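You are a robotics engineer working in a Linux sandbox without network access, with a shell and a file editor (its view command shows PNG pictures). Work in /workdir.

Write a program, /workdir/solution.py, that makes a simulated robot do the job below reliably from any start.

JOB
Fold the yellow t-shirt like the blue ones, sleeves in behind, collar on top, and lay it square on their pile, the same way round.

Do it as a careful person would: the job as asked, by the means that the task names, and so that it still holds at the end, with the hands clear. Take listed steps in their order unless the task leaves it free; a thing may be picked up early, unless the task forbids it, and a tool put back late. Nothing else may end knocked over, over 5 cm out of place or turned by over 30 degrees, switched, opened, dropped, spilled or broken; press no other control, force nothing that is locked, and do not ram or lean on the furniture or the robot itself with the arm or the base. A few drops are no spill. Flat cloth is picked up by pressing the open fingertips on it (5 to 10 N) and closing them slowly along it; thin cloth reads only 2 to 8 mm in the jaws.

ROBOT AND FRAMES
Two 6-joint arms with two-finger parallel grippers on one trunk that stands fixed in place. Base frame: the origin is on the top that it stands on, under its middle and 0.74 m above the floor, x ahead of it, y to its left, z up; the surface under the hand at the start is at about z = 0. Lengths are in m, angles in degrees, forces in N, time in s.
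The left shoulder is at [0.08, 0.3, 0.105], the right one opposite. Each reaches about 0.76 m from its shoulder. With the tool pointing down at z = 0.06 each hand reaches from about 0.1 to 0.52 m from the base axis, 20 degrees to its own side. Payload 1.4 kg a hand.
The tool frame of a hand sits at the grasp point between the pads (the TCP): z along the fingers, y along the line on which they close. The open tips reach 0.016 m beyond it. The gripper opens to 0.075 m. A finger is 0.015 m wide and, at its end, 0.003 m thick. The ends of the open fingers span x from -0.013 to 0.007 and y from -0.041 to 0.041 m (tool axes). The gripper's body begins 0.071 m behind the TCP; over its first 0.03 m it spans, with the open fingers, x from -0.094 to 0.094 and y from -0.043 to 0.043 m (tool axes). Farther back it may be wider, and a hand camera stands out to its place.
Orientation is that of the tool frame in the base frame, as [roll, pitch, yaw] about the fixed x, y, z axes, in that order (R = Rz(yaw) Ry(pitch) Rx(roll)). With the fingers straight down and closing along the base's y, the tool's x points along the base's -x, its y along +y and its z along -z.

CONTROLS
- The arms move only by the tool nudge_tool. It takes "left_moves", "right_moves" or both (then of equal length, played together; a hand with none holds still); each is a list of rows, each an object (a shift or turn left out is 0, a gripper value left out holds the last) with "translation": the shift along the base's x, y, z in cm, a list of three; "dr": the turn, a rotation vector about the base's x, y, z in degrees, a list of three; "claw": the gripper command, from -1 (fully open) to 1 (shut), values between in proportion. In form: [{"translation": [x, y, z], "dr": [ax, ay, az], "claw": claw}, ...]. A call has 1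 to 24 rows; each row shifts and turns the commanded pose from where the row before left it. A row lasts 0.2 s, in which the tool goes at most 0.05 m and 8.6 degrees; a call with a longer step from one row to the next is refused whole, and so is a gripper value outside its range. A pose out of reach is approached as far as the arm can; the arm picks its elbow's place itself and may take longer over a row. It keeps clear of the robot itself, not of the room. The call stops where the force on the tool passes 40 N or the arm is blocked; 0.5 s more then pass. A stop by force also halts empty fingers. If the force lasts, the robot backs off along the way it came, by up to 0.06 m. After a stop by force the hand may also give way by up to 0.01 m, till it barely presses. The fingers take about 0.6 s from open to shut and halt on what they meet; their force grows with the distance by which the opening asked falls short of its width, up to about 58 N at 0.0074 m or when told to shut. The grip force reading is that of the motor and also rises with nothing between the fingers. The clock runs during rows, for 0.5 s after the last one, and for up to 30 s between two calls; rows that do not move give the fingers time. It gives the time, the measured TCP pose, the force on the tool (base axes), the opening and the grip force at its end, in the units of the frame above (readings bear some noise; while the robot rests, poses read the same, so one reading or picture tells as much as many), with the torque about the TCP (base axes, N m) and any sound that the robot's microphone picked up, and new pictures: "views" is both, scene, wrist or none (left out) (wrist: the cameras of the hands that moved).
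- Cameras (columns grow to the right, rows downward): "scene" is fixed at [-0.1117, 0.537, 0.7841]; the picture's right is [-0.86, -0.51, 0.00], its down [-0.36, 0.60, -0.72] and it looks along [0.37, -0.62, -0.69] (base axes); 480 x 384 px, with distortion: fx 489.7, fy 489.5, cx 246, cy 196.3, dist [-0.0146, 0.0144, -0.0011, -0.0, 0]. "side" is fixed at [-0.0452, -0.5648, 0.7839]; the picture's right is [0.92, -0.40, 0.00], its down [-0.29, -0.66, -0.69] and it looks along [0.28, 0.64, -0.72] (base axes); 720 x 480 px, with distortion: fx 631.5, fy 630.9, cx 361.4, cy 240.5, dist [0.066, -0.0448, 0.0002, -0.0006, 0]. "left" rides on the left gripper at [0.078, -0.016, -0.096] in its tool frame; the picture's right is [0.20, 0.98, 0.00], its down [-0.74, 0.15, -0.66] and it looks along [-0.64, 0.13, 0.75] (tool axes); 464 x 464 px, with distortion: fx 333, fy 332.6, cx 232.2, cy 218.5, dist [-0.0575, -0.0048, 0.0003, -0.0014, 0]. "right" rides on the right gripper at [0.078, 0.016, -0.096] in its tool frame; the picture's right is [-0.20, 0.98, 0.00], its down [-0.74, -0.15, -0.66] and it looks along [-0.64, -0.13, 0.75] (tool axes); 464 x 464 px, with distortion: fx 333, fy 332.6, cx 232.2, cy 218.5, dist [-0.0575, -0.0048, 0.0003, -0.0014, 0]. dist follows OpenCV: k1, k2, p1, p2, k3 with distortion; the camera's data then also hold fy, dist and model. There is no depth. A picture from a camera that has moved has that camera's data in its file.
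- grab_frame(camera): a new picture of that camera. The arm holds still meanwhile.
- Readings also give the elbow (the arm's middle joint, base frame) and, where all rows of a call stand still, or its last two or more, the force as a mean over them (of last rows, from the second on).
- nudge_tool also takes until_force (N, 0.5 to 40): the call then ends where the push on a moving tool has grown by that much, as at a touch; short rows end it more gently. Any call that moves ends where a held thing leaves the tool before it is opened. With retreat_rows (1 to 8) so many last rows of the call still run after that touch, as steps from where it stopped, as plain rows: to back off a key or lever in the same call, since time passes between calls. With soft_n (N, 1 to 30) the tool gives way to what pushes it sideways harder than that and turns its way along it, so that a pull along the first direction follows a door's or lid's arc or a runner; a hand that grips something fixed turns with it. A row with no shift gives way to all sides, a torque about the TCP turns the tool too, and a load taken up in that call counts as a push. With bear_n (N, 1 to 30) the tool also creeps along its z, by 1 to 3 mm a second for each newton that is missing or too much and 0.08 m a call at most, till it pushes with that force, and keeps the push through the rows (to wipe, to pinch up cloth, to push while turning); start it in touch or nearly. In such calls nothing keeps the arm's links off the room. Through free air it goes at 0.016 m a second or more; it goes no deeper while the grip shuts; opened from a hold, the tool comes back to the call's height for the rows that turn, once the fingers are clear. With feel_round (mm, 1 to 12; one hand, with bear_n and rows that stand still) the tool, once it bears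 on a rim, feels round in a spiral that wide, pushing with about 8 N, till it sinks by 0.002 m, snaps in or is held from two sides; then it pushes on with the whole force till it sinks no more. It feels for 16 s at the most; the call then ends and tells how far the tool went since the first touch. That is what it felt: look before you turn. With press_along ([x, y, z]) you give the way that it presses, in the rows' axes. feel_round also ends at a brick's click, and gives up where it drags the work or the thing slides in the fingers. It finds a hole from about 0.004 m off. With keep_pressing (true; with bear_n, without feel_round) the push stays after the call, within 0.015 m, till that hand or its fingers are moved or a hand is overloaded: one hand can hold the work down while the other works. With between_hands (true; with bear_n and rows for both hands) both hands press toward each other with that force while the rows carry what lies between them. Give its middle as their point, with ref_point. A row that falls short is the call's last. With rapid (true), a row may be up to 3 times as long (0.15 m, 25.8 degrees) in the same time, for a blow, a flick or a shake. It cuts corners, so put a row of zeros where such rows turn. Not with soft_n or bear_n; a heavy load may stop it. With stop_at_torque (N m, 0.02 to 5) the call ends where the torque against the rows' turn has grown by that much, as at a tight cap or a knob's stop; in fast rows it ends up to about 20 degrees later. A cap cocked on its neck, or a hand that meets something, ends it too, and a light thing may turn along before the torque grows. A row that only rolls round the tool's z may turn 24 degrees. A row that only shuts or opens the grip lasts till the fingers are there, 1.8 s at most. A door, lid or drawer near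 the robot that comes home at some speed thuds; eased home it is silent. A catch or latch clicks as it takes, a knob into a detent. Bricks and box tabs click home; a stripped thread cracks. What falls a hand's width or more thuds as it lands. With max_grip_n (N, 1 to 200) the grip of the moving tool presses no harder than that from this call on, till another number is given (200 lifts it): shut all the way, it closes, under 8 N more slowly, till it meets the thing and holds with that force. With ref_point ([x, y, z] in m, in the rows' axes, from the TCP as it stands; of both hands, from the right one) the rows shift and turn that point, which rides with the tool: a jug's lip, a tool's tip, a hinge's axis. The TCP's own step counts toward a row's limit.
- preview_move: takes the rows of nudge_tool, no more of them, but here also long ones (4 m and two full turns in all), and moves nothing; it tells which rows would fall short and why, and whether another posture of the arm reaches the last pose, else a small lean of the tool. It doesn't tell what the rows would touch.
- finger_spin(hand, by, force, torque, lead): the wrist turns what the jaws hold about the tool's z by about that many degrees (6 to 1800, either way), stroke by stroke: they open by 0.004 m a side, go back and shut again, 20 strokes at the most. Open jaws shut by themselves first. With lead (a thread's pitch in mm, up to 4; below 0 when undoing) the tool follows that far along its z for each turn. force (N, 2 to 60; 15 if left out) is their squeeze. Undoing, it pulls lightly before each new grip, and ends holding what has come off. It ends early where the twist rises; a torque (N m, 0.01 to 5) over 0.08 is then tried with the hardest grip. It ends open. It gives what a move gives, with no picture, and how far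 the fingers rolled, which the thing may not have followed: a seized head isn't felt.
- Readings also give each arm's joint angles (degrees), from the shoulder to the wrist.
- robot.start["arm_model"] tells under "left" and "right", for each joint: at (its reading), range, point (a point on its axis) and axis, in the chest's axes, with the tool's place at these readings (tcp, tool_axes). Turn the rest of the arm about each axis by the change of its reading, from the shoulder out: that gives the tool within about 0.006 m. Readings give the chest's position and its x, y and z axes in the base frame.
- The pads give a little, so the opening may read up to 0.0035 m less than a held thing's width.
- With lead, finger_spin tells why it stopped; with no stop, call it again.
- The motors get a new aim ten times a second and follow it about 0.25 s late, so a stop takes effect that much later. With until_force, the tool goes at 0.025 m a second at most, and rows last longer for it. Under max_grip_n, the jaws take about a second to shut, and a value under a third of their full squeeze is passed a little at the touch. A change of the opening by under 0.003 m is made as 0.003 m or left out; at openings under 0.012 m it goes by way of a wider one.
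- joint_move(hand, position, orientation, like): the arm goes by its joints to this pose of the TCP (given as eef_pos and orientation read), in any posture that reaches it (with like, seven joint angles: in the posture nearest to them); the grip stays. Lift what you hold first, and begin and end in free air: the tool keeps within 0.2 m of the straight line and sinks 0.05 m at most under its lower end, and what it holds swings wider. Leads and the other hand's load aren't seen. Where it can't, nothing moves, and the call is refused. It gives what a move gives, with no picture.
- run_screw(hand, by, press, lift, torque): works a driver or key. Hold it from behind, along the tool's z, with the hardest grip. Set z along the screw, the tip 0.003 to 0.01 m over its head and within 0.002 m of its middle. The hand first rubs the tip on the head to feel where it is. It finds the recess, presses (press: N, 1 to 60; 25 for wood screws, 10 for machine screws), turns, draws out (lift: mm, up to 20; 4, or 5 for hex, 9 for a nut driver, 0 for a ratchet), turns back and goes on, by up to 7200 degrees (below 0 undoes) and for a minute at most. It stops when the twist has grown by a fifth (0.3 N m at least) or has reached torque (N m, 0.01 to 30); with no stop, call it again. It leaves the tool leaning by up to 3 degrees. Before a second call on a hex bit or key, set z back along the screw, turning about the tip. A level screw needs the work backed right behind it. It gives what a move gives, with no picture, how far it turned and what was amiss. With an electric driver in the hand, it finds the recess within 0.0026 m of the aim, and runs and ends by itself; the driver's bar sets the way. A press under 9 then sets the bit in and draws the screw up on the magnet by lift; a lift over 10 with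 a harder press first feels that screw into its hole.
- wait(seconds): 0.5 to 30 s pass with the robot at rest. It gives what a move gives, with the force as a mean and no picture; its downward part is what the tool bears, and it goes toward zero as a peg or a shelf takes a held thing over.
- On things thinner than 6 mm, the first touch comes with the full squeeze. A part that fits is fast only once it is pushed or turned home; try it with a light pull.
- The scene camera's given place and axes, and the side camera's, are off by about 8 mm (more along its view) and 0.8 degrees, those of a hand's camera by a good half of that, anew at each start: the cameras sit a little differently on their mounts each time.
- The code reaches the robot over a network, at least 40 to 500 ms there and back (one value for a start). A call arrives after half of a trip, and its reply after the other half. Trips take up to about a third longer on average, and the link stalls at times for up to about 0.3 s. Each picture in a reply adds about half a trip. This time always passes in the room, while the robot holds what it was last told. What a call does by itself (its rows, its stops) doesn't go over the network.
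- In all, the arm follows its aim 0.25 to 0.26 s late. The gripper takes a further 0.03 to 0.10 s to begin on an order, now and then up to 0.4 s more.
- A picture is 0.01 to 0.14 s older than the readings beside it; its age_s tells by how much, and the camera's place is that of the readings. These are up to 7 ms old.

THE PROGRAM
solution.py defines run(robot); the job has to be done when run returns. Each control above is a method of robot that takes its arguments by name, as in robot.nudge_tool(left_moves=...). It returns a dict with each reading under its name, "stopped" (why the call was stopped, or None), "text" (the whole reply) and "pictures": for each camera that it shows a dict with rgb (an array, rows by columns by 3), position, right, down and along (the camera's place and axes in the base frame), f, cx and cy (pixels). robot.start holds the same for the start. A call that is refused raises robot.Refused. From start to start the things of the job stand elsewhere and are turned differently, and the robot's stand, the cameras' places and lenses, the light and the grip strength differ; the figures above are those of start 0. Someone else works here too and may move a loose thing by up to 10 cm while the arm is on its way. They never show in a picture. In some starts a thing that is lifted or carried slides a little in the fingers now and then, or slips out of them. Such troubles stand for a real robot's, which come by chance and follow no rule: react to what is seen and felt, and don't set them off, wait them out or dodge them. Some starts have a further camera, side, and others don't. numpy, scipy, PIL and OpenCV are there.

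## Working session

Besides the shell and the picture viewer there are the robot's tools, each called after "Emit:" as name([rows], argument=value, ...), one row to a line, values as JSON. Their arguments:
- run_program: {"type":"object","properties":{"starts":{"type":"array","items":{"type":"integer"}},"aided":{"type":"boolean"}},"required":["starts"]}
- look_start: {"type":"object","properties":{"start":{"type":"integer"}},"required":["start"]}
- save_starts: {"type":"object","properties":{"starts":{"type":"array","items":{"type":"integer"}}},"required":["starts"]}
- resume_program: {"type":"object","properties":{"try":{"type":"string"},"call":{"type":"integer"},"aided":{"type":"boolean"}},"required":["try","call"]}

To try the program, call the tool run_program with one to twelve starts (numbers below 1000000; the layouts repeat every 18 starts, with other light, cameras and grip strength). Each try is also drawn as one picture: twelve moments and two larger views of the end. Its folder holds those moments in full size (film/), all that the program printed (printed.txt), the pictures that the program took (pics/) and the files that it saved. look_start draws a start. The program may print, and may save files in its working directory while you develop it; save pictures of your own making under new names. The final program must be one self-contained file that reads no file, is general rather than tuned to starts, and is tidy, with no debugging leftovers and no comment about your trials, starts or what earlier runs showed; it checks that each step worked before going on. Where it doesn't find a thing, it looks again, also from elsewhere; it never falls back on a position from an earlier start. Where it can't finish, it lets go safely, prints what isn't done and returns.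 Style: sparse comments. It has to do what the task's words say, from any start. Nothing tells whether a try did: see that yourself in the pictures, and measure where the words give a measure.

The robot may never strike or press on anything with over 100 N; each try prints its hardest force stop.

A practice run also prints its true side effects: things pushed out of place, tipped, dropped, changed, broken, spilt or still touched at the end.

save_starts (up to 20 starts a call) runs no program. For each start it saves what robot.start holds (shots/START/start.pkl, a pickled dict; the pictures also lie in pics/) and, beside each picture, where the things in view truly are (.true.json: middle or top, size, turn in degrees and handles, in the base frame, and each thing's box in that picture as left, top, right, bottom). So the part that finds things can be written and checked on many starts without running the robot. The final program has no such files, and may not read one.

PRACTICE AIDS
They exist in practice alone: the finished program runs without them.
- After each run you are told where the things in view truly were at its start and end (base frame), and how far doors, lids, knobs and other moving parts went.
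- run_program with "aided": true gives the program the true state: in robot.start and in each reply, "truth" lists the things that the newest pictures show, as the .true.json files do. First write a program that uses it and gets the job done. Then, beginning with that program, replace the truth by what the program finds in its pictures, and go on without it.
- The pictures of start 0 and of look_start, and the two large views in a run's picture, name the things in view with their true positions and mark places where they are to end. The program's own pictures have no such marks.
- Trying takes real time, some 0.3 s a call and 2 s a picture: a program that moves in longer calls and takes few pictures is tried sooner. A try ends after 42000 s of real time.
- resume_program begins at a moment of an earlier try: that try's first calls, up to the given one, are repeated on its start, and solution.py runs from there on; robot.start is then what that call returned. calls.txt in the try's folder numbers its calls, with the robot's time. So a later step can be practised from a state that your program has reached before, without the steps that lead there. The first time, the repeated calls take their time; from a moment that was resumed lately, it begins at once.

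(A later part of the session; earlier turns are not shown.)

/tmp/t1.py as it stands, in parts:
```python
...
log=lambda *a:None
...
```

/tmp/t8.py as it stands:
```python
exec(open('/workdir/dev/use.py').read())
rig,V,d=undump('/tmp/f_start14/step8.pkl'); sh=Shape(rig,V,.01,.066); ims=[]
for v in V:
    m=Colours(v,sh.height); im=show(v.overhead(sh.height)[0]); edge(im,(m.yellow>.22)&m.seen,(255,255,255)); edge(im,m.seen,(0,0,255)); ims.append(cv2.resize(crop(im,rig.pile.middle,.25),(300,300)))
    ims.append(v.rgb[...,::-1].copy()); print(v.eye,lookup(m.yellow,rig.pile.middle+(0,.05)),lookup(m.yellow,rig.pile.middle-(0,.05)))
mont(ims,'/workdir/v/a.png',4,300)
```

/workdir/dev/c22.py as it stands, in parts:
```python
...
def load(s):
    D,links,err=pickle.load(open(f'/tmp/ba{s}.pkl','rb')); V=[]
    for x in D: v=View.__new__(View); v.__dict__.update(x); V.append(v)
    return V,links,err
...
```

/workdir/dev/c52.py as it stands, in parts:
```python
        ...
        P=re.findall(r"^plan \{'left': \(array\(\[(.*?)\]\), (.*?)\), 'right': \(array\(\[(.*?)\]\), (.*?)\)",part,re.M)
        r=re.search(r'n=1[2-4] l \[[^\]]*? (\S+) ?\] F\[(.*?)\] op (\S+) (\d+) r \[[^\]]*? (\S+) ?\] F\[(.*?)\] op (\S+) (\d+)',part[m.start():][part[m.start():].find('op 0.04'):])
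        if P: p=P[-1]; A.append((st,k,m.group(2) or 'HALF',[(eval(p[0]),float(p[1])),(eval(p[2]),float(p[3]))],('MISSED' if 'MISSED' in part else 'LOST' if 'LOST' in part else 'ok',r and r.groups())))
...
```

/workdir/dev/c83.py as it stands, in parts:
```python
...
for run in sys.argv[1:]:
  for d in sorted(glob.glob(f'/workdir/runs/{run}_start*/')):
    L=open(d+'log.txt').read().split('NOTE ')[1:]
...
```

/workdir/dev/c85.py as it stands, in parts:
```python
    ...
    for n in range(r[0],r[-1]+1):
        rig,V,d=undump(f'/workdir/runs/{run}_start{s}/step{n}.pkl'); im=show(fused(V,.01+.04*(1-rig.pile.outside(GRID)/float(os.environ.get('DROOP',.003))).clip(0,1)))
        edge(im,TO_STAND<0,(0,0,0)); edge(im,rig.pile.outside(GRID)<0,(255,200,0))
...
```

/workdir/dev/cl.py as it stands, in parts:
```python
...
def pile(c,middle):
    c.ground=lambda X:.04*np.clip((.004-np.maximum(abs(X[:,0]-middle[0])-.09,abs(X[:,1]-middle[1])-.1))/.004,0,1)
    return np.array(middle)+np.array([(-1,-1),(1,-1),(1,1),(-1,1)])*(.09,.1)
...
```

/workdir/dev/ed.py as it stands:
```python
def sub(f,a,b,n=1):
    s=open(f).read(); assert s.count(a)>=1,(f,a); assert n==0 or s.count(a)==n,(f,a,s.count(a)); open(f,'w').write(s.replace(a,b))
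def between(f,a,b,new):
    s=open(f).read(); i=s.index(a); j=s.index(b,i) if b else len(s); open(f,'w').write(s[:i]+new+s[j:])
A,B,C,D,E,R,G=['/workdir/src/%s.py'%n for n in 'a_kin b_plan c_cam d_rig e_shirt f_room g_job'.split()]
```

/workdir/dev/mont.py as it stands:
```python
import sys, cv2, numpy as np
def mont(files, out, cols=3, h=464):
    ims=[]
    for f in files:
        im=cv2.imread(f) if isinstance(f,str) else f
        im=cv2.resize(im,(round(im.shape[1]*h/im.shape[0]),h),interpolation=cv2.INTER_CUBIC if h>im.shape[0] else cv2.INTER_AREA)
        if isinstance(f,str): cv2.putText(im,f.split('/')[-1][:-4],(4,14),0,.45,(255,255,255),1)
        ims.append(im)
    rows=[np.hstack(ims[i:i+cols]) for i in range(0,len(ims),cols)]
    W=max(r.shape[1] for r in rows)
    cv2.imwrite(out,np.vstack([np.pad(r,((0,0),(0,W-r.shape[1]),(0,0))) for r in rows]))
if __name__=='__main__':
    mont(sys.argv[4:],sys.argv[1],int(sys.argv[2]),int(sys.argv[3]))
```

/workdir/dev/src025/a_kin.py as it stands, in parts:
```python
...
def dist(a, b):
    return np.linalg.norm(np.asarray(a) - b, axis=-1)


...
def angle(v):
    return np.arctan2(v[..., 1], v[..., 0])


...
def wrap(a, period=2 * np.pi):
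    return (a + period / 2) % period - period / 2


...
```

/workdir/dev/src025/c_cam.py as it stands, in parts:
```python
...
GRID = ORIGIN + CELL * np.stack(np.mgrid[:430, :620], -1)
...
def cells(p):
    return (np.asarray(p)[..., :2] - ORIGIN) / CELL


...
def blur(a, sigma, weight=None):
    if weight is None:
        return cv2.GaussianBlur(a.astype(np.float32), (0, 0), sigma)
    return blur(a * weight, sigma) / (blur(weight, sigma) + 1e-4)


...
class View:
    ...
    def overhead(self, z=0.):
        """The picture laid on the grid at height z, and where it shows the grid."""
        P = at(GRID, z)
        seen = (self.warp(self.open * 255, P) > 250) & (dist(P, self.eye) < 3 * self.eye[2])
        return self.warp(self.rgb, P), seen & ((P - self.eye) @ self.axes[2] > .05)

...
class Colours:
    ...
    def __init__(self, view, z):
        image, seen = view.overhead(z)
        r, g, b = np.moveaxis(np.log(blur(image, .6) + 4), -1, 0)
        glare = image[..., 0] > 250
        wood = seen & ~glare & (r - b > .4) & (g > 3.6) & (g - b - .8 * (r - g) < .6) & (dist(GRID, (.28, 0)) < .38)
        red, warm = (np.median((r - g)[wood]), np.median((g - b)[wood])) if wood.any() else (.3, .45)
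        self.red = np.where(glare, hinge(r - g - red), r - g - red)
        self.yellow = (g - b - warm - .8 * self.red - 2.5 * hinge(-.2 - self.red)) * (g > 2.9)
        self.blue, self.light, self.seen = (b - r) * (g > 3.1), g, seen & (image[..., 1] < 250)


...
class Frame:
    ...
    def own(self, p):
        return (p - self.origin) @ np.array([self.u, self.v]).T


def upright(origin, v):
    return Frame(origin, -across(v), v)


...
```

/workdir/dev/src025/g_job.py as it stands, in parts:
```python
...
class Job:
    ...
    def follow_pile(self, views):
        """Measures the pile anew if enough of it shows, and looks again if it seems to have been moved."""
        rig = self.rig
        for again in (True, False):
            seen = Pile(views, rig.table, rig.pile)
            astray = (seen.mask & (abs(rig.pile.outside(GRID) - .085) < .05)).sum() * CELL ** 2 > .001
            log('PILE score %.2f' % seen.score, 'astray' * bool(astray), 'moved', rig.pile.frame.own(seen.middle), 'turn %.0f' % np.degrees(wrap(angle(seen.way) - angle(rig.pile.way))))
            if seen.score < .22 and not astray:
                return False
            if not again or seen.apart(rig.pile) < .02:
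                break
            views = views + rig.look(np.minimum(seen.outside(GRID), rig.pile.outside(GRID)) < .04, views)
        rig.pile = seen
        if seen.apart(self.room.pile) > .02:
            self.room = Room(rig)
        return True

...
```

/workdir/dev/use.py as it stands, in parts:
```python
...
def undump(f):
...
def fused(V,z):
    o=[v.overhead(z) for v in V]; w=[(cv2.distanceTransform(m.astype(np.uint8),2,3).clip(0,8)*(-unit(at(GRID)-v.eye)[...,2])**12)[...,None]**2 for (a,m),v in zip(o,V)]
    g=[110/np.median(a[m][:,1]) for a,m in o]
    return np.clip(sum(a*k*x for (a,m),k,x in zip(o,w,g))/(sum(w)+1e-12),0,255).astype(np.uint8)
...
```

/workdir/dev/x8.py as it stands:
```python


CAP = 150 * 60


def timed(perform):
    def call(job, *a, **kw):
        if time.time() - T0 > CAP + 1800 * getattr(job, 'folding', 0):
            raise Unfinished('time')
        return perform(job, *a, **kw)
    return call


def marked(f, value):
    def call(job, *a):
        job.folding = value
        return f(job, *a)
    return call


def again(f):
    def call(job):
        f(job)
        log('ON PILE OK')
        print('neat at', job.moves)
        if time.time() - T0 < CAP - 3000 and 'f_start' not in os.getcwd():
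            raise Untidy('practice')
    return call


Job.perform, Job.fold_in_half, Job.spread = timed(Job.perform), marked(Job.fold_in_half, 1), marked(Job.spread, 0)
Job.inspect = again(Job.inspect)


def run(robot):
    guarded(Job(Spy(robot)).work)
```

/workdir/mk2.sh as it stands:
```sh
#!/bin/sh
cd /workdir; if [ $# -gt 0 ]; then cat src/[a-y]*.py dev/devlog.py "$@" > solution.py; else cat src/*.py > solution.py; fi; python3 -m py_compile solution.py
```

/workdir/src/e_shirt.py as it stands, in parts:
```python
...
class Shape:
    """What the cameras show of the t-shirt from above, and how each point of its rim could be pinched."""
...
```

View /workdir/v/a.png

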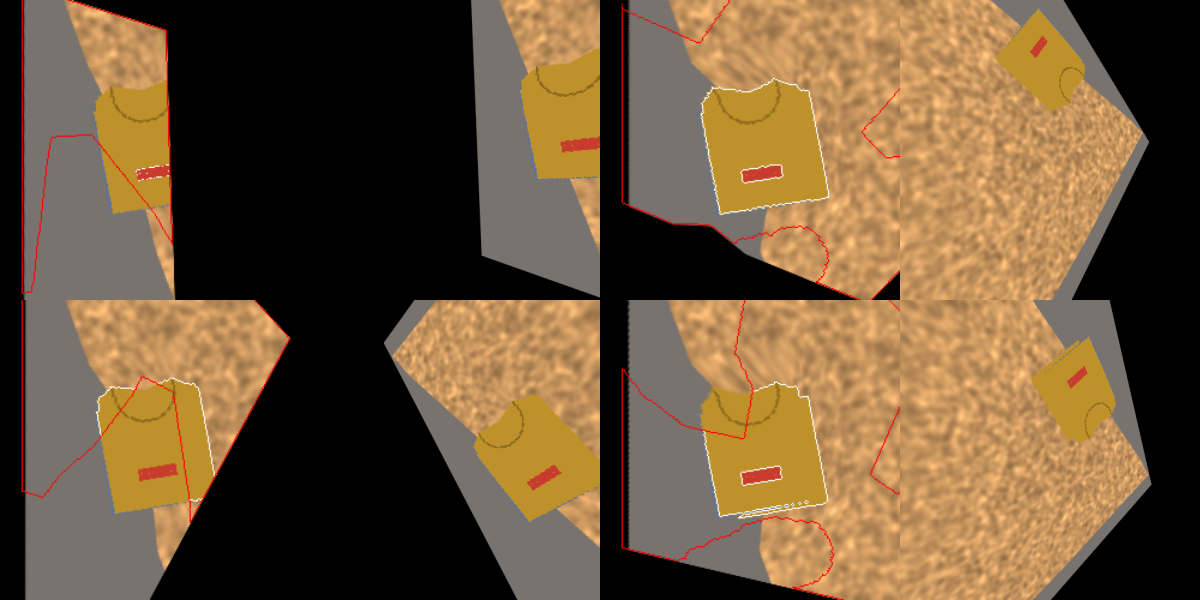

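```bash
cd /workdir; export OMP_NUM_THREADS=1 OPENBLAS_NUM_THREADS=1; cat > /tmp/e5.py <<'EOF'
exec(open('dev/ed.py').read())
sub(C,"""        wood = seen & ~glare & (r - b > .4) & (g > 3.6) & (g - b - .8 * (r - g) < .6) & (dist(GRID, (.28, 0)) < .38)
        red, warm = (np.median((r - g)[wood]), np.median((g - b)[wood])) if wood.any() else (.3, .45)
""","""        wood = seen & ~glare & (r - b > .4) & (r - g < .8) & (g > 3.6) & (g - b - .8 * (r - g) < .6)
        near = wood & (dist(GRID, (.28, 0)) < .38)
        wood = near if near.sum() > 2000 else wood
        red, warm = (np.median((r - g)[wood]), np.median((g - b)[wood])) if wood.sum() > 2000 else (.3, .45)
""")
EOF
python3 /tmp/e5.py; python3 /tmp/t8.py; cat > /tmp/t9.py <<'EOF'
exec(open('/workdir/dev/use.py').read())
out=[]
for d in sorted(glob.glob('/workdir/runs/02[34]_start*/')):
    fs=sorted(glob.glob(d+'step*.pkl'),key=os.path.getmtime); row=[]
    for f in fs[::6]+fs[-1:]:
        rig,V,e=undump(f)
        for v in V[:2]:
            image,seen=v.overhead(.005); r,g,b=np.moveaxis(np.log(blur(image,.6)+4),-1,0)
            wood=seen&(image[...,0]<=250)&(r-b>.4)&(g>3.6)&(g-b-.8*(r-g)<.6)&(dist(GRID,(.28,0))<.38)
            row.append((wood.sum(),np.median((r-g)[wood]),np.median((g-b)[wood])))
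    row=np.array(row); print(d[-4:-1],row.min(0),row.max(0))
EOF
python3 /tmp/t9.py; ./mk2.sh dev/common.py dev/x8.py;  python3 /tmp/t1.py
```

```text
[0.281 0.377 0.473] 0.74612933 -0.0
[ 0.205 -0.004  0.475] 0.7460992 0.7460992
[0.29  0.256 0.473] 0.74618995 0.74618995
[0.099 0.05  0.442] 0.74616975 0.74616975
288 [36255.        0.291     0.427] [55066.        0.314     0.45 ]
290 [34759.        0.32      0.505] [49510.        0.332     0.523]
293 [28216.        0.388     0.512] [47757.        0.555     0.621]
296 [24579.        0.274     0.48 ] [51752.        0.328     0.517]
299 [36781.        0.327     0.487] [45388.        0.365     0.507]
302 [443.      0.295   0.442] [56649.        0.339     0.51 ]
307 [28561.        0.271     0.483] [50202.        0.298     0.512]
309 [28351.        0.338     0.508] [51464.        0.35      0.536]
313 [22822.        0.305     0.471] [44534.        0.358     0.493]
316 [16956.        0.327     0.482] [47087.        0.343     0.523]
319 [14544.        0.3       0.496] [44680.        0.366     0.531]
322 [21663.        0.304     0.454] [41806.        0.344     0.489]
324 [34087.        0.285     0.482] [51306.        0.344     0.525]
326 [19246.        0.319     0.481] [49060.        0.338     0.496]
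329 [30608.        0.342     0.492] [44160.        0.348     0.503]
335 [20813.        0.26      0.439] [49289.        0.427     0.523]
336 [26200.        0.33      0.483] [53812.        0.365     0.514]
337 [38473.        0.328     0.46 ] [47582.        0.375     0.519]
342 [34416.        0.357     0.474] [52085.        0.363     0.5  ]
344 [20421.        0.321     0.463] [51333.        0.364     0.483]
345 [20744.        0.259     0.436] [50462.        0.297     0.457]
350 [11727.        0.361     0.5  ] [44360.        0.419     0.542]
357 [30071.        0.29      0.453] [49817.        0.354     0.504]
359 [24107.        0.277     0.478] [46424.        0.3       0.496]
326 13 fold [0.175 0.179] [0.002 0.008] filled 0.95 [0.39 0.51 0.34 0.69 0.73] True 0.4s
329 14 fold [0.161 0.185] [0.003 0.003] filled 0.99 [0.36 0.05 0.34 0.81 0.49] True 0.4s
335 20 fold [0.186 0.184] [ 0.003 -0.001] filled 0.94 [0.85 1.18 1.17 0.83 1.09] True 0.4s
345 18 fold [0.162 0.184] [-0.002  0.012] filled 0.99 [0.64 0.05 0.28 0.62 0.37] True 0.3s
350 15 fold [0.179 0.192] [-0.005  0.005] filled 0.95 [0.67 0.82 0.53 0.66 0.47] True 0.4s
357 11 fold [0.16  0.184] [-0.     0.009] filled 0.96 [0.47 0.15 0.66 0.76 0.74] True 0.4s
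359 16 fold [0.18  0.184] [-0.014  0.012] filled 0.93 [0.98 0.46 0.8  0.87 0.45] True 0.3s
```

```bash
cd /workdir; cp src/*.py dev/src025/; python3 -m py_compile solution.py
```

```text
(no output)
```

Emit:
run_program(starts=[360,361,362,363,364,366,367,369,370,371,372,374], aided=true)

```text
start 360: the program ran to its end; ended at 840 s after 164 calls; force stops 0; side effects: none; picture: runs/025_start360/film.png
truly, at the start (base frame, m): yellow t-shirt middle [0.173, -0.074, 0.028], its own corners (two of the hem, then the upper outer ends) [[0.151, -0.011, 0.002], [0.215, -0.03, 0.002], [0.258, -0.069, 0.001], [0.149, -0.095, 0.001]], the middle of its top edge [0.242, -0.097, 0.02], 23% lying open; folded blue t-shirt middle [0.388, 0.016, 0.03], turned -156.0 degrees; folded blue t-shirt middle [0.398, 0.014, 0.01], turned -159.0 degrees
truly, at the end (base frame, m): yellow t-shirt middle [0.362, 0.018, 0.032], its own corners (two of the hem, then the upper outer ends) [[0.429, 0.156, 0.005], [0.388, 0.127, 0.045], [0.158, -0.061, 0.001], [0.433, 0.038, 0.045]], the middle of its top edge [0.355, -0.112, 0.002], 60% lying open; folded blue t-shirt middle [0.373, 0.019, 0.03], turned -156.0 degrees
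time

start 361: the program ran to its end; ended at 776 s after 135 calls; force stops 0; side effects: none; picture: runs/025_start361/film.png
truly, at the start (base frame, m): yellow t-shirt middle [0.259, -0.016, 0.028], its own corners (two of the hem, then the upper outer ends) [[0.233, 0.046, 0.002], [0.298, 0.03, 0.002], [0.343, -0.005, 0.001], [0.236, -0.038, 0.001]], the middle of its top edge [0.329, -0.035, 0.02], 23% lying open; folded blue t-shirt middle [0.554, -0.04, 0.03], turned -180.0 degrees; folded blue t-shirt middle [0.559, -0.046, 0.01], turned 177.0 degrees
truly, at the end (base frame, m): yellow t-shirt middle [0.275, 0.007, 0.01], its own corners (two of the hem, then the upper outer ends) [[0.263, -0.24, 0.019], [0.132, -0.004, 0.012], [0.262, 0.159, 0.001], [0.292, 0.062, 0.009]], the middle of its top edge [0.231, 0.148, 0.004], 45% lying open
time

start 362: the program ran to its end; ended at 555 s after 105 calls; force stops 0; side effects: none; picture: runs/025_start362/film.png
truly, at the start (base frame, m): yellow t-shirt middle [0.267, -0.117, 0.028], its own corners (two of the hem, then the upper outer ends) [[0.219, -0.07, 0.002], [0.285, -0.06, 0.002], [0.341, -0.076, 0.001], [0.253, -0.146, 0.001]], the middle of its top edge [0.339, -0.109, 0.02], 23% lying open; folded blue t-shirt middle [0.451, 0.012, 0.03], turned 173.0 degrees; folded blue t-shirt middle [0.456, 0.007, 0.01], turned 171.0 degrees
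truly, at the end (base frame, m): yellow t-shirt middle [0.452, 0.01, 0.055], its own corners (two of the hem, then the upper outer ends) [[0.484, -0.059, 0.045], [0.406, -0.049, 0.051], [0.405, -0.038, 0.056], [0.414, -0.043, 0.066]], the middle of its top edge [0.448, -0.092, 0.04], 28% lying open; folded blue t-shirt middle [0.452, 0.012, 0.03], turned 173.0 degrees; folded blue t-shirt middle [0.456, 0.007, 0.01], turned 171.0 degrees
neat at 12
done

start 363: the program ran to its end; ended at 977 s after 167 calls; force stops 0; side effects: none; picture: runs/025_start363/film.png
truly, at the start (base frame, m): yellow t-shirt middle [0.187, -0.018, 0.028], its own corners (two of the hem, then the upper outer ends) [[0.179, 0.048, 0.002], [0.237, 0.015, 0.002], [0.27, -0.032, 0.001], [0.158, -0.033, 0.001]], the middle of its top edge [0.249, -0.056, 0.02], 23% lying open; folded blue t-shirt middle [0.472, -0.034, 0.01], turned 125.0 degrees; folded blue t-shirt middle [0.473, -0.028, 0.03], turned 128.0 degrees
truly, at the end (base frame, m): yellow t-shirt middle [0.449, -0.036, 0.037], its own corners (two of the hem, then the upper outer ends) [[0.366, 0.075, 0.002], [0.507, 0.164, 0.002], [0.348, 0.007, 0.001], [0.409, -0.117, 0.019]], the middle of its top edge [0.464, -0.155, 0.002], 40% lying open; folded blue t-shirt middle [0.473, -0.028, 0.03], turned 128.0 degrees
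time

start 364: the program ran to its end; ended at 882 s after 157 calls; force stops 0; side effects: none; picture: runs/025_start364/film.png
truly, at the start (base frame, m): yellow t-shirt middle [0.136, -0.003, 0.028], its own corners (two of the hem, then the upper outer ends) [[0.117, 0.061, 0.002], [0.18, 0.038, 0.002], [0.22, -0.003, 0.001], [0.11, -0.022, 0.001]], the middle of its top edge [0.203, -0.03, 0.02], 23% lying open; folded blue t-shirt middle [0.456, -0.081, 0.03], turned 174.0 degrees; folded blue t-shirt middle [0.461, -0.086, 0.01], turned 172.0 degrees
truly, at the end (base frame, m): yellow t-shirt middle [0.469, -0.108, 0.055], its own corners (two of the hem, then the upper outer ends) [[0.529, -0.199, 0.042], [0.424, -0.171, 0.056], [0.443, -0.081, 0.058], [0.501, -0.199, 0.038]], the middle of its top edge [0.452, -0.199, 0.04], 29% lying open; folded blue t-shirt middle [0.475, -0.094, 0.03], turned 173.0 degrees; folded blue t-shirt middle [0.464, -0.089, 0.01], turned 171.0 degrees
time

start 366: the program ran to its end; ended at 847 s after 164 calls; force stops 0; side effects: none; picture: runs/025_start366/film.png
truly, at the start (base frame, m): yellow t-shirt middle [0.195, -0.039, 0.028], its own corners (two of the hem, then the upper outer ends) [[0.206, 0.027, 0.002], [0.252, -0.021, 0.002], [0.271, -0.076, 0.001], [0.163, -0.045, 0.001]], the middle of its top edge [0.243, -0.093, 0.02], 23% lying open; folded blue t-shirt middle [0.362, -0.235, 0.03], turned 133.0 degrees; folded blue t-shirt middle [0.361, -0.242, 0.01], turned 130.0 degrees
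truly, at the end (base frame, m): yellow t-shirt middle [0.31, 0.117, 0.009], its own corners (two of the hem, then the upper outer ends) [[0.489, 0.109, 0.002], [0.448, 0.295, 0.008], [0.278, 0.053, 0.001], [0.242, -0.068, 0.005]], the middle of its top edge [0.159, 0.124, 0.019], 62% lying open; folded blue t-shirt middle [0.362, -0.235, 0.03], turned 133.0 degrees; folded blue t-shirt middle [0.361, -0.242, 0.01], turned 130.0 degrees
time

start 367: the program ran to its end; ended at 873 s after 174 calls; force stops 0; side effects: none; picture: runs/025_start367/film.png
truly, at the start (base frame, m): yellow t-shirt middle [0.216, -0.072, 0.028], its own corners (two of the hem, then the upper outer ends) [[0.171, -0.022, 0.002], [0.238, -0.016, 0.002], [0.292, -0.035, 0.001], [0.201, -0.1, 0.001]], the middle of its top edge [0.288, -0.068, 0.02], 23% lying open; folded blue t-shirt middle [0.487, 0.101, 0.03], turned -148.0 degrees; folded blue t-shirt middle [0.493, 0.101, 0.01], turned -151.0 degrees
truly, at the end (base frame, m): yellow t-shirt middle [0.23, -0.017, 0.008], its own corners (two of the hem, then the upper outer ends) [[0.247, -0.266, 0.002], [0.369, -0.012, 0.018], [0.12, 0.174, 0.001], [0.394, -0.025, 0.004]], the middle of its top edge [0.183, 0.093, 0.002], 50% lying open; folded blue t-shirt middle [0.47, 0.103, 0.03], turned -153.0 degrees; folded blue t-shirt middle [0.488, 0.097, 0.01], turned -153.0 degrees
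time

start 369: the program ran to its end; ended at 902 s after 187 calls; force stops 0; side effects: none; picture: runs/025_start369/film.png
truly, at the start (base frame, m): yellow t-shirt middle [0.178, -0.029, 0.028], its own corners (two of the hem, then the upper outer ends) [[0.219, 0.024, 0.002], [0.237, -0.041, 0.002], [0.228, -0.097, 0.001], [0.147, -0.02, 0.001]], the middle of its top edge [0.195, -0.1, 0.02], 23% lying open; folded blue t-shirt middle [0.417, -0.171, 0.03], turned 111.0 degrees; folded blue t-shirt middle [0.416, -0.174, 0.01], turned 108.0 degrees
truly, at the end (base frame, m): yellow t-shirt middle [0.208, -0.16, 0.021], its own corners (two of the hem, then the upper outer ends) [[0.19, -0.263, 0.006], [0.194, -0.278, 0.004], [0.26, -0.043, 0.017], [0.207, -0.16, 0.001]], the middle of its top edge [0.182, -0.07, 0.008], 32% lying open; folded blue t-shirt middle [0.417, -0.171, 0.03], turned 111.0 degrees; folded blue t-shirt middle [0.416, -0.174, 0.01], turned 108.0 degrees
time

start 370: the program ran to its end; ended at 973 s after 211 calls; force stops 0; side effects: none; picture: runs/025_start370/film.png
truly, at the start (base frame, m): yellow t-shirt middle [0.152, 0.023, 0.028], its own corners (two of the hem, then the upper outer ends) [[0.121, 0.083, 0.002], [0.187, 0.073, 0.002], [0.235, 0.041, 0.001], [0.131, -0.001, 0.001]], the middle of its top edge [0.224, 0.01, 0.02], 23% lying open; folded blue t-shirt middle [0.451, 0.195, 0.03], turned 157.0 degrees; folded blue t-shirt middle [0.453, 0.193, 0.01], turned 154.0 degrees
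truly, at the end (base frame, m): yellow t-shirt middle [0.46, 0.183, 0.052], its own corners (two of the hem, then the upper outer ends) [[0.489, 0.124, 0.046], [0.374, 0.206, 0.053], [0.44, 0.127, 0.046], [0.484, 0.093, 0.036]], the middle of its top edge [0.399, 0.099, 0.022], 31% lying open; folded blue t-shirt middle [0.451, 0.195, 0.03], turned 157.0 degrees; folded blue t-shirt middle [0.453, 0.193, 0.01], turned 154.0 degrees
neat at 10
time

start 371: the program ran to its end; ended at 557 s after 115 calls; force stops 0; side effects: none; picture: runs/025_start371/film.png
truly, at the start (base frame, m): yellow t-shirt middle [0.131, -0.071, 0.028], its own corners (two of the hem, then the upper outer ends) [[0.112, -0.007, 0.002], [0.175, -0.03, 0.002], [0.215, -0.071, 0.001], [0.105, -0.09, 0.001]], the middle of its top edge [0.198, -0.098, 0.02], 23% lying open; folded blue t-shirt middle [0.433, -0.113, 0.03], turned -178.0 degrees; folded blue t-shirt middle [0.438, -0.119, 0.01], turned 179.0 degrees
truly, at the end (base frame, m): yellow t-shirt middle [0.429, -0.115, 0.056], its own corners (two of the hem, then the upper outer ends) [[0.505, -0.174, 0.047], [0.421, -0.164, 0.049], [0.451, -0.185, 0.057], [0.524, -0.11, 0.059]], the middle of its top edge [0.415, -0.215, 0.037], 30% lying open; folded blue t-shirt middle [0.432, -0.112, 0.03], turned -179.0 degrees; folded blue t-shirt middle [0.439, -0.119, 0.01], turned 179.0 degrees
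neat at 13
done

start 372: the program ran to its end; ended at 910 s after 174 calls; force stops 0; side effects: none; picture: runs/025_start372/film.png
truly, at the start (base frame, m): yellow t-shirt middle [0.138, -0.062, 0.028], its own corners (two of the hem, then the upper outer ends) [[0.113, 0.001, 0.002], [0.178, -0.016, 0.002], [0.222, -0.053, 0.001], [0.114, -0.083, 0.001]], the middle of its top edge [0.207, -0.082, 0.02], 23% lying open; folded blue t-shirt middle [0.429, 0.096, 0.03], turned 162.0 degrees; folded blue t-shirt middle [0.431, 0.093, 0.01], turned 159.0 degrees
truly, at the end (base frame, m): yellow t-shirt middle [0.256, -0.084, 0.011], its own corners (two of the hem, then the upper outer ends) [[0.097, -0.2, 0.005], [0.206, -0.284, 0.002], [0.411, -0.054, 0.013], [0.23, 0.077, 0.012]], the middle of its top edge [0.329, 0.046, 0.041], 69% lying open; folded blue t-shirt middle [0.429, 0.096, 0.03], turned 162.0 degrees; folded blue t-shirt middle [0.431, 0.093, 0.01], turned 159.0 degrees
time

start 374: the program ran to its end; ended at 875 s after 184 calls; force stops 0; side effects: none; picture: runs/025_start374/film.png
truly, at the start (base frame, m): yellow t-shirt middle [0.322, 0.182, 0.028], its own corners (two of the hem, then the upper outer ends) [[0.276, 0.134, 0.002], [0.265, 0.2, 0.002], [0.28, 0.255, 0.001], [0.352, 0.169, 0.001]], the middle of its top edge [0.313, 0.254, 0.02], 23% lying open; green napkin middle [0.491, -0.176, 0.019], its own corners [[0.504, -0.172, 0.001], [0.531, -0.29, 0.026], [0.556, -0.22, 0.032], [0.392, -0.092, 0.001]], 24% lying open; napkin holder middle [0.32, -0.45, 0.009], turned -90.0 degrees; folded blue t-shirt middle [0.243, 0.407, 0.03], turned -80.0 degrees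; folded blue t-shirt middle [0.248, 0.416, 0.01], turned -83.0 degrees; turned post middle [0.143, -0.381, 0.042], turned -90.0 degrees; turned post middle [0.143, -0.427, 0.042], turned -90.0 degrees; drilled post block middle [0.143, -0.45, 0.011], turned -90.0 degrees; turned post middle [0.143, -0.473, 0.042], turned -90.0 degrees; turned post middle [0.143, -0.519, 0.042], turned -90.0 degrees
truly, at the end (base frame, m): yellow t-shirt middle [0.382, 0.199, 0.008], its own corners (two of the hem, then the upper outer ends) [[0.402, -0.033, 0.005], [0.191, 0.101, 0.012], [0.246, 0.373, 0.059], [0.624, 0.181, 0.005]], the middle of its top edge [0.46, 0.349, 0.002], 95% lying open; folded blue t-shirt middle [0.243, 0.407, 0.03], turned -80.0 degrees; folded blue t-shirt middle [0.248, 0.416, 0.01], turned -83.0 degrees
time
```

```bash
cd /workdir; python3 dev/ops.py 025 360 361 362 363 364 366 367 369 370 371 372 374; grep -h Traceback -A12 runs/025_*/log.txt | head -20; grep -H UNTIDY runs/025_*/log.txt | sed 's/runs.025_start//; s/.log.txt:UNTIDY//'
```

```text
== 360 L0 0: a027 r10.? |1: a046 r8.0? TIPS2 |2: a062 r6.6? SIDE PAIR2 |3: a073 r6.1^ SIDE |4: a100 r1.9 PULLh PULLs SIDE |5: a107 r1.5 PULLs |6: a105 r1.4 PULLs |7: a110 r1.0 fc156/156 FOLD |8: FOLD |9: FOLD |10: B0.52 no2 |11: B0.29 MISSED TOW no2 |12: B0.35 TOW no2 |13: B0.41 HALF |14: B4.60 P15/195 r0.90 CARRY fold fold fold no2 |15: P232/197 r2.48 mis2.48 X |16: a044 r8.2^ MISSED |17: a039 r8.7^ MIDDLE |18: a034 r9.2? TIPS |19: a037 r9.0? TIPS2 |20: a076 r4.9^ PAIR
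== 361 L1 0: a026 r10.? |1: a044 r8.2? TIPS |2: a051 r7.4? TIPS2 |3: a070 r5.3? SIDE |4: a109 r1.0 PULLh |5: a116 r0.7 fc102/107 FOLD |6: FOLD |7: FOLD |8: B0.29 TOW |9: B0.43 no26 |10: B0.34 no82 |11: B0.64 no99 |12: B0.41 HALF no2 |13: B4.95 P145/182 r1.11 CARRY fold fold fold no2 |14: P206/181 r1.43 mis2.28 X |15: a037 r8.9^ |16: a035 r9.2? TIPS |17: a053 r7.1? TIPS2
== 362 L2 0: a028 r10.? |1: a044 r8.2? TIPS |2: a050 r8.1? TIPS2 |3: a082 r4.2? SIDE |4: a084 r3.9? SIDE |5: a108 r1.0^ SIDE |6: a110 r0.9 fc109/112 FOLD |7: FOLD |8: B0.15 TOW |9: B0.23 HALF |10: B4.80 P157/187 r0.66 CARRY fold MISSED |11: P157/184 r0.64 CARRY fold |12: P165/19 r0.84 mis0.84 NEAT
== 363 L3 0: a025 r10.? |1: a045 r8.1? TIPS |2: a052 r7.3? TIPS2 |3: a068 r5.5? SIDE |4: a112 r1.2 PULLh |5: a106 r1.9 PULLh PULLs PULLh SIDE |6: a109 r1.4 PULLh |7: a105 r1.4 PULLs |8: a113 r1.1 PULLh SIDE no1 |9: a112 r0.9 fc150/202 FOLD |10: FOLD |11: FOLD |12: B0.32 TOW |13: B0.35 no6 |14: B0.43 MISSED HALF |15: B0.47 MISSED HALF |16: B0.49 MISSED HALF |17: B0.52 MISSED HALF |18: B0.50 TOW |19: X |20: a052 r7.3? |21: a048 r7.7? TIPS2 |22: a046 r7.9?
== 364 L4 0: a026 r10.? |1: a044 r8.2? TIPS2 |2: a065 r5.8? SIDE PAIR2 |3: a064 r7.6? SIDE PAIR2 no11 |4: a106 r1.3^ SIDE |5: a092 r2.8 SIDE no1 |6: a108 r1.4^ SIDE |7: a105 r1.4 PULLs |8: a115 r0.6 fc113/113 FOLD |9: FOLD |10: B1.03 X |11: a044 r8.2? MISSED |12: a044 r8.1? |13: a050 r7.5? TIPS2 |14: a068 r5.9? SIDE |15: a112 r0.7 fc94/94 FOLD |16: FOLD |17: FOLD |18: B0.71 HALF |19: B4.69 P136/192 r1.51 CARRY fold |20: P185/186 r0.81 mis1.07 X |21: a036 r9.1^
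== 366 L6 0: a027 r10.? |1: a041 r8.5? TIPS |2: a046 r8.0? TIPS2 |3: a069 r7.0? SIDE |4: a109 r2.2 PULLs |5: a111 r1.9 PULLs |6: a114 r1.9 PULLs |7: a114 r1.3 PULLs |8: a116 r0.9 fc110/111 FOLD |9: FOLD |10: FOLD |11: B0.38 no32 |12: B0.45 no8 |13: B0.47 TOW no2 |14: B0.36 HALF |15: B4.53 P146/198 r1.07 CARRY fold |16: P209/19 r1.55 mis1.76 X |17: a043 r8.3^ MIDDLE |18: a040 r8.6^ TIPS |19: a059 r6.5^ TIPS2 |20: a073 r5.7? SIDE
== 367 L7 0: a026 r10.? |1: a052 r7.7? TIPS2 |2: a066 r5.8? SIDE |3: a113 r0.7 fc111/111 FOLD |4: FOLD |5: B0.31 no46 |6: B0.38 TOW no4 |7: B0.60 no24 |8: B0.58 HALF |9: B4.75 P156/19 r0.67 CARRY fold |10: P205/176 r1.38 mis2.13 X |11: a036 r9.1^ MISSED |12: a033 r9.4^ |13: a050 r7.5? TIPS |14: a047 r7.8^ TIPS2 |15: a054 r7.8^ |16: a047 r7.8? TIPS2 |17: a077 r5.3? SIDE |18: a092 r2.8^ PAIR2 |19: a080 r4.6? SIDE |20: a101 r2.0^ PAIR2 |21: a057 r6.7? SIDE no1
== 369 L9 0: a025 r10.? |1: a041 r8.5? TIPS |2: a045 r8.0? TIPS2 |3: a069 r5.9? SIDE |4: a107 r1.7 PULLs |5: a109 r1.0 fc70/56 FOLD |6: FOLD |7: B0.49 TOW |8: B0.62 MISSED HALF |9: B0.69 MISSED HALF |10: B0.63 MISSED HALF |11: B0.66 MISSED HALF |12: B0.60 MISSED HALF |13: B0.68 MISSED HALF |14: X |15: a054 r7.1? |16: a035 r9.2? TIPS |17: a038 r8.8? TIPS |18: a044 r8.2? TIPS2 |19: a076 r6.1^ SIDE no1 |20: a088 r3.7^ SIDE no7 |21: a096 r2.4^ PAIR2 |22: a081 r4.4? SIDE |23: a063 r7.7 |24: a049 r7.6? TIPS |25: a035 r9.1? TIPS2
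== 370 L10 0: a025 r10.? |1: a043 r8.3? TIPS2 |2: a068 r6.3? SIDE |3: a107 r1.2 PULLh |4: a115 r0.6 fc56/56 FOLD |5: FOLD |6: B0.34 TOW |7: B0.27 HALF |8: B5.36 P151/166 r0.94 CARRY fold MISSED |9: P153/166 r0.98 CARRY fold |10: P171/197 r0.50 mis0.92 NEAT  |11: a035 r9.2^ |12: a042 r8.4^ TIPS |13: a047 r7.8? TIPS2 |14: a079 r6.5? SIDE |15: a086 r5.5? SIDE |16: a086 r5.0? PAIR2 |17: a100 r2.2^ SIDE PAIR2 no6 |18: a069 r5.4? SIDE |19: a113 r0.6 fc70/70 FOLD |20: FOLD |21: B0.81 MISSED TOW |22: B0.82 TOW |23: B0.79 HALF |24: B4.71 P143/191 r1.20 CARRY fold |25: P203/202 r1.28 mis1.48 X |26: a042 r8.4^
== 371 L11 0: a028 r10.? |1: a046 r8.0? TIPS2 no1 |2: a059 r7.7? PAIR |3: a046 r8.0? TIPS2 |4: a080 r6.0? SIDE |5: a105 r1.3 PULLs |6: a114 r0.6 fc110/110 FOLD |7: FOLD |8: B0.40 MISSED HALF |9: B0.34 MISSED HALF |10: B0.35 MISSED HALF |11: B0.59 HALF |12: B4.89 P156/184 r0.94 CARRY fold |13: P185/183 r0.92 mis0.92 NEAT
== 372 L12 0: a027 r10.? |1: a045 r8.0? TIPS2 |2: a070 r6.1? SIDE PAIR |3: a062 r7.7? SIDE |4: a089 r3.5^ SIDE |5: a076 r4.6 PAIR2 |6: a081 r4.4? SIDE |7: a097 r2.8 SIDE |8: a102 r2.5 PULLs |9: a097 r2.3 PULLs |10: a103 r1.7 PULLs PULLh SIDE PAIR2 |11: a056 r7.4? |12: a056 r6.9? TIPS2 |13: a078 r6.3^ SIDE |14: a092 r2.8 SIDE |15: a085 r3.6 SIDE PAIR2 no6 |16: a075 r5.3? SIDE |17: a089 r3.2? |18: a053 r7.2^ TIPS2 |19: a063 r6.1? SIDE |20: a083 r5.3^ SIDE
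== 374 L14 0: a026 r10.? |1: a042 r8.4? TIPS |2: a045 r8.1? TIPS2 |3: a075 r6.6? SIDE |4: a109 r0.9^ SIDE |5: a104 r1.5 PULLs |6: a112 r0.8 fc93/93 FOLD |7: FOLD |8: B0.47 MISSED HALF |9: B0.45 MISSED HALF |10: B0.40 MISSED TOW |11: B0.37 HALF |12: B5.33 P144/168 r1.16 CARRY fold |13: P176/178 r1.06 mis1.49 X |14: a034 r9.2^ |15: a036 r9.1? TIPS |16: a042 r8.4? TIPS2 |17: a073 r6.1? SIDE |18: a082 r5.8? SIDE |19: a086 r5.2? PAIR2 |20: a058 r6.6? SIDE |21: a110 r0.9^ SIDE |22: a106 r1.4 PULLs |23: a113 r0.9 fc81/81 FOLD
360 the folded t-shirt does not lie neatly on the pile
361 the folded t-shirt does not lie neatly on the pile
363 the t-shirt is not folded in half
364 the t-shirt is not folded in half
364 the folded t-shirt does not lie neatly on the pile
366 the folded t-shirt does not lie neatly on the pile
367 the folded t-shirt does not lie neatly on the pile
369 the t-shirt is not folded in half
370 practice
370 the folded t-shirt does not lie neatly on the pile
374 the folded t-shirt does not lie neatly on the pile
```

```bash
cd /workdir; export OMP_NUM_THREADS=1 OPENBLAS_NUM_THREADS=1; cat > /tmp/t10.py <<'EOF'
exec(open('/workdir/dev/use.py').read())
import re
log=lambda *a:None
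ims=[]
for run in sys.argv[1:]:
  for d in sorted(glob.glob(f'/workdir/runs/{run}_start*/')):
    L=open(d+'log.txt').read().split('NOTE ')[1:]
    for n,b in enumerate(L):
        l=[x for x in b.split('\n') if x.startswith('PACKET') and ' mis ' in x]
        if not l: continue
        P=[x for x in L[n-1].split('\n') if x.startswith('plan') and x.endswith('OK')][-1]; by=[x for x in L[n-1].split('\n') if x.startswith('BY')][-1]
        ops=[re.findall(r'op (\S+)',x) for x in L[n-1].split('\n') if ' op 0.00' in x]
        pair=[]
        for m in (n-1,n):
            rig,V,e=undump(d+f'step{m}.pkl'); s=Shape(rig,V,*((.01,.066) if m==n else (.014,))); way=rig.pile.way
            if m<n:
                G=pickle.load(open(d+f'step{n}.pkl','rb'))['grasps']; way=G['left'][1]; turn=np.degrees(wrap(angle(rig.pile.way)-angle(way)))
            F=upright(rig.pile.middle if m==n else s.middle,way); g=np.linspace(.14,-.14,200); U,W=np.meshgrid(-g,g); c=cells(F.origin+U[...,None]*F.u+W[...,None]*F.v).astype(np.float32)
            im=cv2.remap(np.ascontiguousarray(fused(V,s.height)[...,::-1]),c[...,1],c[...,0],cv2.INTER_CUBIC); pt=lambda p:tuple(((F.own(p)*(1,-1)+.14)/.28*200).astype(int).tolist())
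            if m<n:
                for h,g in G.items(): cv2.circle(im,pt(g[0]),3,(255,0,0) if h=='left' else (0,0,255),-1)
            else: cv2.rectangle(im,pt(F((-.09,.1))),pt(F((.09,-.1))),(255,200,0),1)
            cv2.putText(im,'%s.%d'%(d[-4:-1],m),(3,16),0,.55,(255,255,255),2); pair.append(im)
        ims.append(np.vstack(pair))
        print(d[-4:-1],n,'OK' if 'ON PILE' in b else '--',by[3:],'turn %.0f'%turn,P.split('cost')[1][:62],ops[0],ops[-1],l[0].split('mis')[1].split('print')[0])
mont(ims,'/workdir/v/a.png',6,400)
EOF
python3 /tmp/t10.py 025
```

```text
360 15 -- fold -1 cost 24 turn 33  595 faults [0.5  0.18 0.09 0.43 0.22 0.31 0.74 0.52 0.9 ] at  ['0.0027', '0.0022'] ['0.0027', '0.0019']  2.48 [1.85 0.41 2.46 2.48 1.09] 
361 14 -- fold 1 cost 127 turn 151  518 faults [0.07 0.04 0.07 0.15 0.78 0.39 0.59 0.51 0.98] at  ['0.0059', '0.0039'] ['0.0053', '0.0031']  2.28 [1.96 0.05 2.28 1.43 1.09] 
362 12 OK fold -1 cost 21 turn 150  237 faults [0.05 0.02 0.02 0.06 0.67 0.33 0.17 0.42 0.67] at  ['0.0027', '0.0065'] ['0.0020', '0.0061']  0.84 [0.59 0.15 0.77 0.84 0.71] 
364 20 -- fold 1 cost 23 turn -142  318 faults [0.05 0.03 0.02 0.22 0.73 0.2  0.21 0.37 0.8 ] at  ['0.0018', '0.0029'] ['0.0018', '0.0023']  1.07 [0.79 0.62 1.07 0.81 0.55] 
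366 16 -- fold -1 cost 14 turn 128  403 faults [0.13 0.05 0.03 0.2  0.87 0.31 0.49 0.41 0.69] at  ['0.0027', '0.0053'] ['0.0022', '0.0046']  1.76 [1.38 1.08 1.76 1.55 0.73] 
367 10 -- fold 1 cost 56 turn -170  402 faults [0.07 0.06 0.2  0.13 0.77 0.37 0.44 0.45 0.93] at  ['0.0051', '0.0048'] ['0.0048', '0.0045']  2.13 [1.72 0.21 2.13 1.38 0.64] 
370 10 OK fold -1 cost 14 turn 135  225 faults [0.11 0.03 0.04 0.14 0.69 0.27 0.08 0.25 0.33] at  ['0.0031', '0.0077'] ['0.0025', '0.0056']  0.92 [0.88 0.51 0.92 0.5  0.39] 
370 25 -- fold 1 cost 3 turn -45  271 faults [0.01 0.05 0.05 0.01 0.43 0.19 0.41 0.2  0.03] at  ['0.0049', '0.0016'] ['0.0043', '0.0014']  1.48 [1.29 0.21 1.48 1.28 0.91] 
371 13 OK fold 1 cost 33 turn -148  253 faults [0.03 0.02 0.06 0.14 0.67 0.22 0.16 0.28 0.61] at  ['0.0030', '0.0059'] ['0.0027', '0.0051']  0.92 [0.82 0.87 0.74 0.92 0.6 ] 
374 13 -- fold 1 cost 4 turn -41  191 faults [0.01 0.18 0.02 0.01 0.67 0.22 0.55 0.2  0.18] at  ['0.0064', '0.0027'] ['0.0060', '0.0022']  1.49 [1.05 0.46 1.49 1.06 0.6 ] 
```

View /workdir/v/a.png

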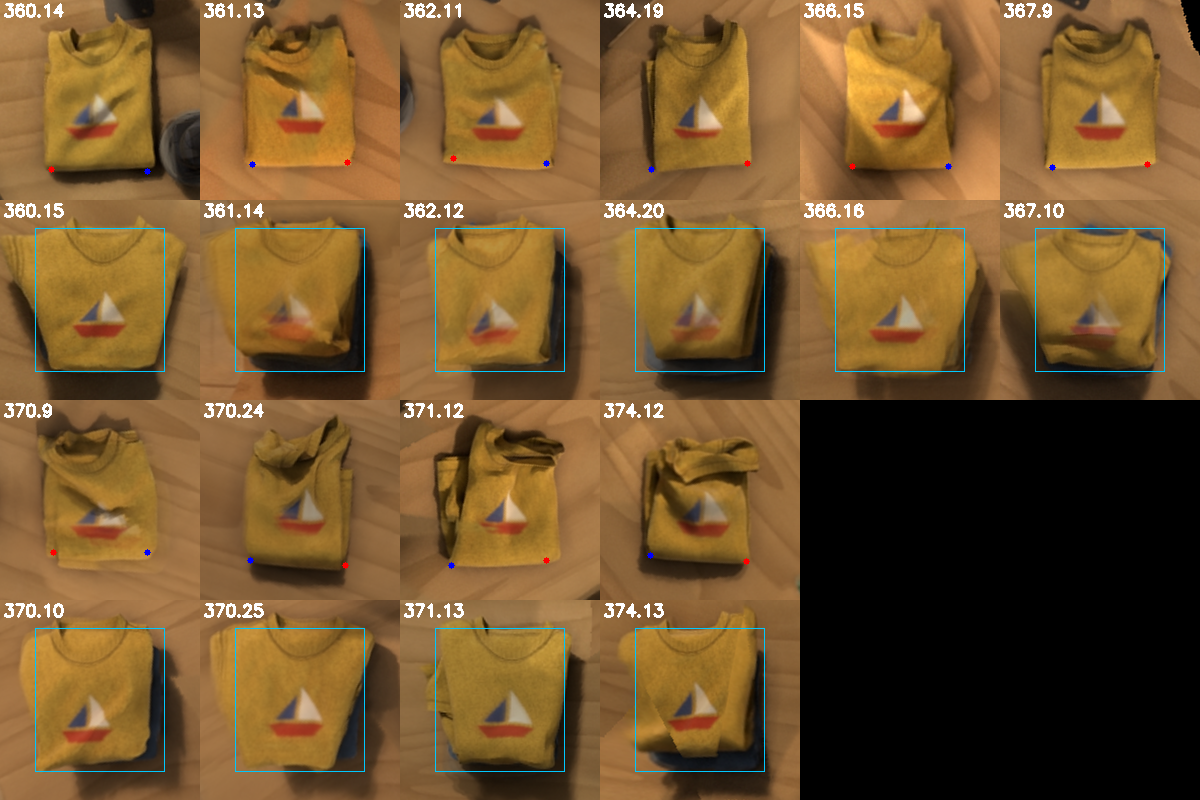

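```bash
cd /workdir; export OMP_NUM_THREADS=1 OPENBLAS_NUM_THREADS=1; sed -i "s/by=\[x for x in L\[n-1\].split('\\\\n') if x.startswith('BY')\]\[-1\]/by=(['BY ?']+[x for x in L[n-1].split('\\\\n') if x.startswith('BY')])[-1]/" /tmp/t10.py; cp /tmp/t10.py dev/c86.py; python3 /tmp/t10.py 024 023
```

```text
326 13 -- fold -1 cost 18 turn 146  216 faults [0.01 0.01 0.02 0.02 0.63 0.32 0.12 0.31 0.42] at  ['0.0037', '0.0037'] ['0.0027', '0.0034']  1.64 [0.41 0.46 0.34 1.64 0.64] 
329 14 OK fold -1 cost 1 turn -6  127 faults [0.01 0.01 0.01 0.02 0.64 0.16 0.11 0.19 0.19] at  ['0.0072', '0.0051'] ['0.0048', '0.0048']  0.81 [0.36 0.05 0.34 0.81 0.49] 
335 20 -- fold -1 cost 3 turn 26  257 faults [0.07 0.02 0.07 0.05 0.39 0.18 0.42 0.27 0.38] at  ['0.0080', '0.0061'] ['0.0053', '0.0061']  1.18 [0.85 1.18 1.17 0.83 1.09] 
345 18 -- fold -1 cost 38 turn 81  110 faults [0.01 0.02 0.02 0.01 0.68 0.22 0.16 0.15 0.05] at  ['0.0043', '0.0039'] ['0.0031', '0.0035']  1.44 [0.65 0.   0.28 1.44 0.45] 
350 15 OK fold -1 cost 47 turn 136  197 faults [0.01 0.02 0.07 0.02 0.67 0.31 0.16 0.22 0.21] at  ['0.0031', '0.0045'] ['0.0026', '0.0043']  0.82 [0.67 0.82 0.53 0.66 0.47] 
357 11 OK fold 1 cost 39 turn 32  213 faults [0.06 0.01 0.04 0.11 0.73 0.17 0.12 0.22 0.16] at  ['0.0035', '0.0019'] ['0.0032', '0.0019']  0.76 [0.47 0.15 0.66 0.76 0.74] 
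359 16 OK fold 1 cost 35 turn -40  223 faults [0.07 0.03 0.04 0.05 0.65 0.19 0.34 0.22 0.08] at  ['0.0065', '0.0022'] ['0.0061', '0.0018']  0.98 [0.98 0.46 0.8  0.87 0.45] 
293 9 OK collar 1 cost 2 turn 180  142 faults [0.04 0.04 0.16 0.11 0.54 0.21 0.53 0.21 0.33] at  ['0.0055', '0.0074'] ['0.0053', '0.0044']  0.68 
296 9 OK fold -1 cost 45 turn 126  192 faults [0.02 0.02 0.04 0.02 0.68 0.3  0.19 0.24 0.29] at  ['0.0053', '0.0084'] ['0.0038', '0.0080']  0.88 
302 27 OK fold 1 cost 82 turn 141  376 faults [0.1  0.1  0.08 0.22 0.77 0.3  0.37 0.32 0.47] at  ['0.0074', '0.0018'] ['0.0067', '0.0018']  0.37 
307 8 -- collar 1 cost 23 turn -29  355 faults [0.15 0.05 0.16 0.18 0.78 0.3  0.33 0.33 0.82] at  ['0.0041', '0.0061'] ['0.0037', '0.0054']  1.44 
309 11 OK collar 1 cost 7 turn -89  214 faults [0.03 0.01 0.02 0.08 0.7  0.25 0.32 0.34 0.8 ] at  ['0.0046', '0.0042'] ['0.0044', '0.0037']  0.69 
313 18 OK fold 1 cost 81 turn -164  355 faults [0.2  0.04 0.14 0.19 0.75 0.33 0.34 0.39 0.8 ] at  ['0.0055', '0.0067'] ['0.0049', '0.0061']  0.92 
316 13 OK collar 1 cost 11 turn -57  299 faults [0.14 0.16 0.14 0.12 0.8  0.22 0.44 0.33 0.44] at  ['0.0065', '0.0055'] ['0.0050', '0.0040']  0.98 
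319 13 OK fold 1 cost 26 turn 16  88 faults [0.01 0.03 0.01 0.02 0.62 0.32 0.07 0.08 0.05] at 3 ['0.0070', '0.0079'] ['0.0070', '0.0077']  0.36 
322 11 OK fold -1 cost 67 turn 136  291 faults [0.14 0.06 0.04 0.01 0.68 0.28 0.48 0.29 0.62] at  ['0.0076', '0.0065'] ['0.0040', '0.0061']  0.54 
```

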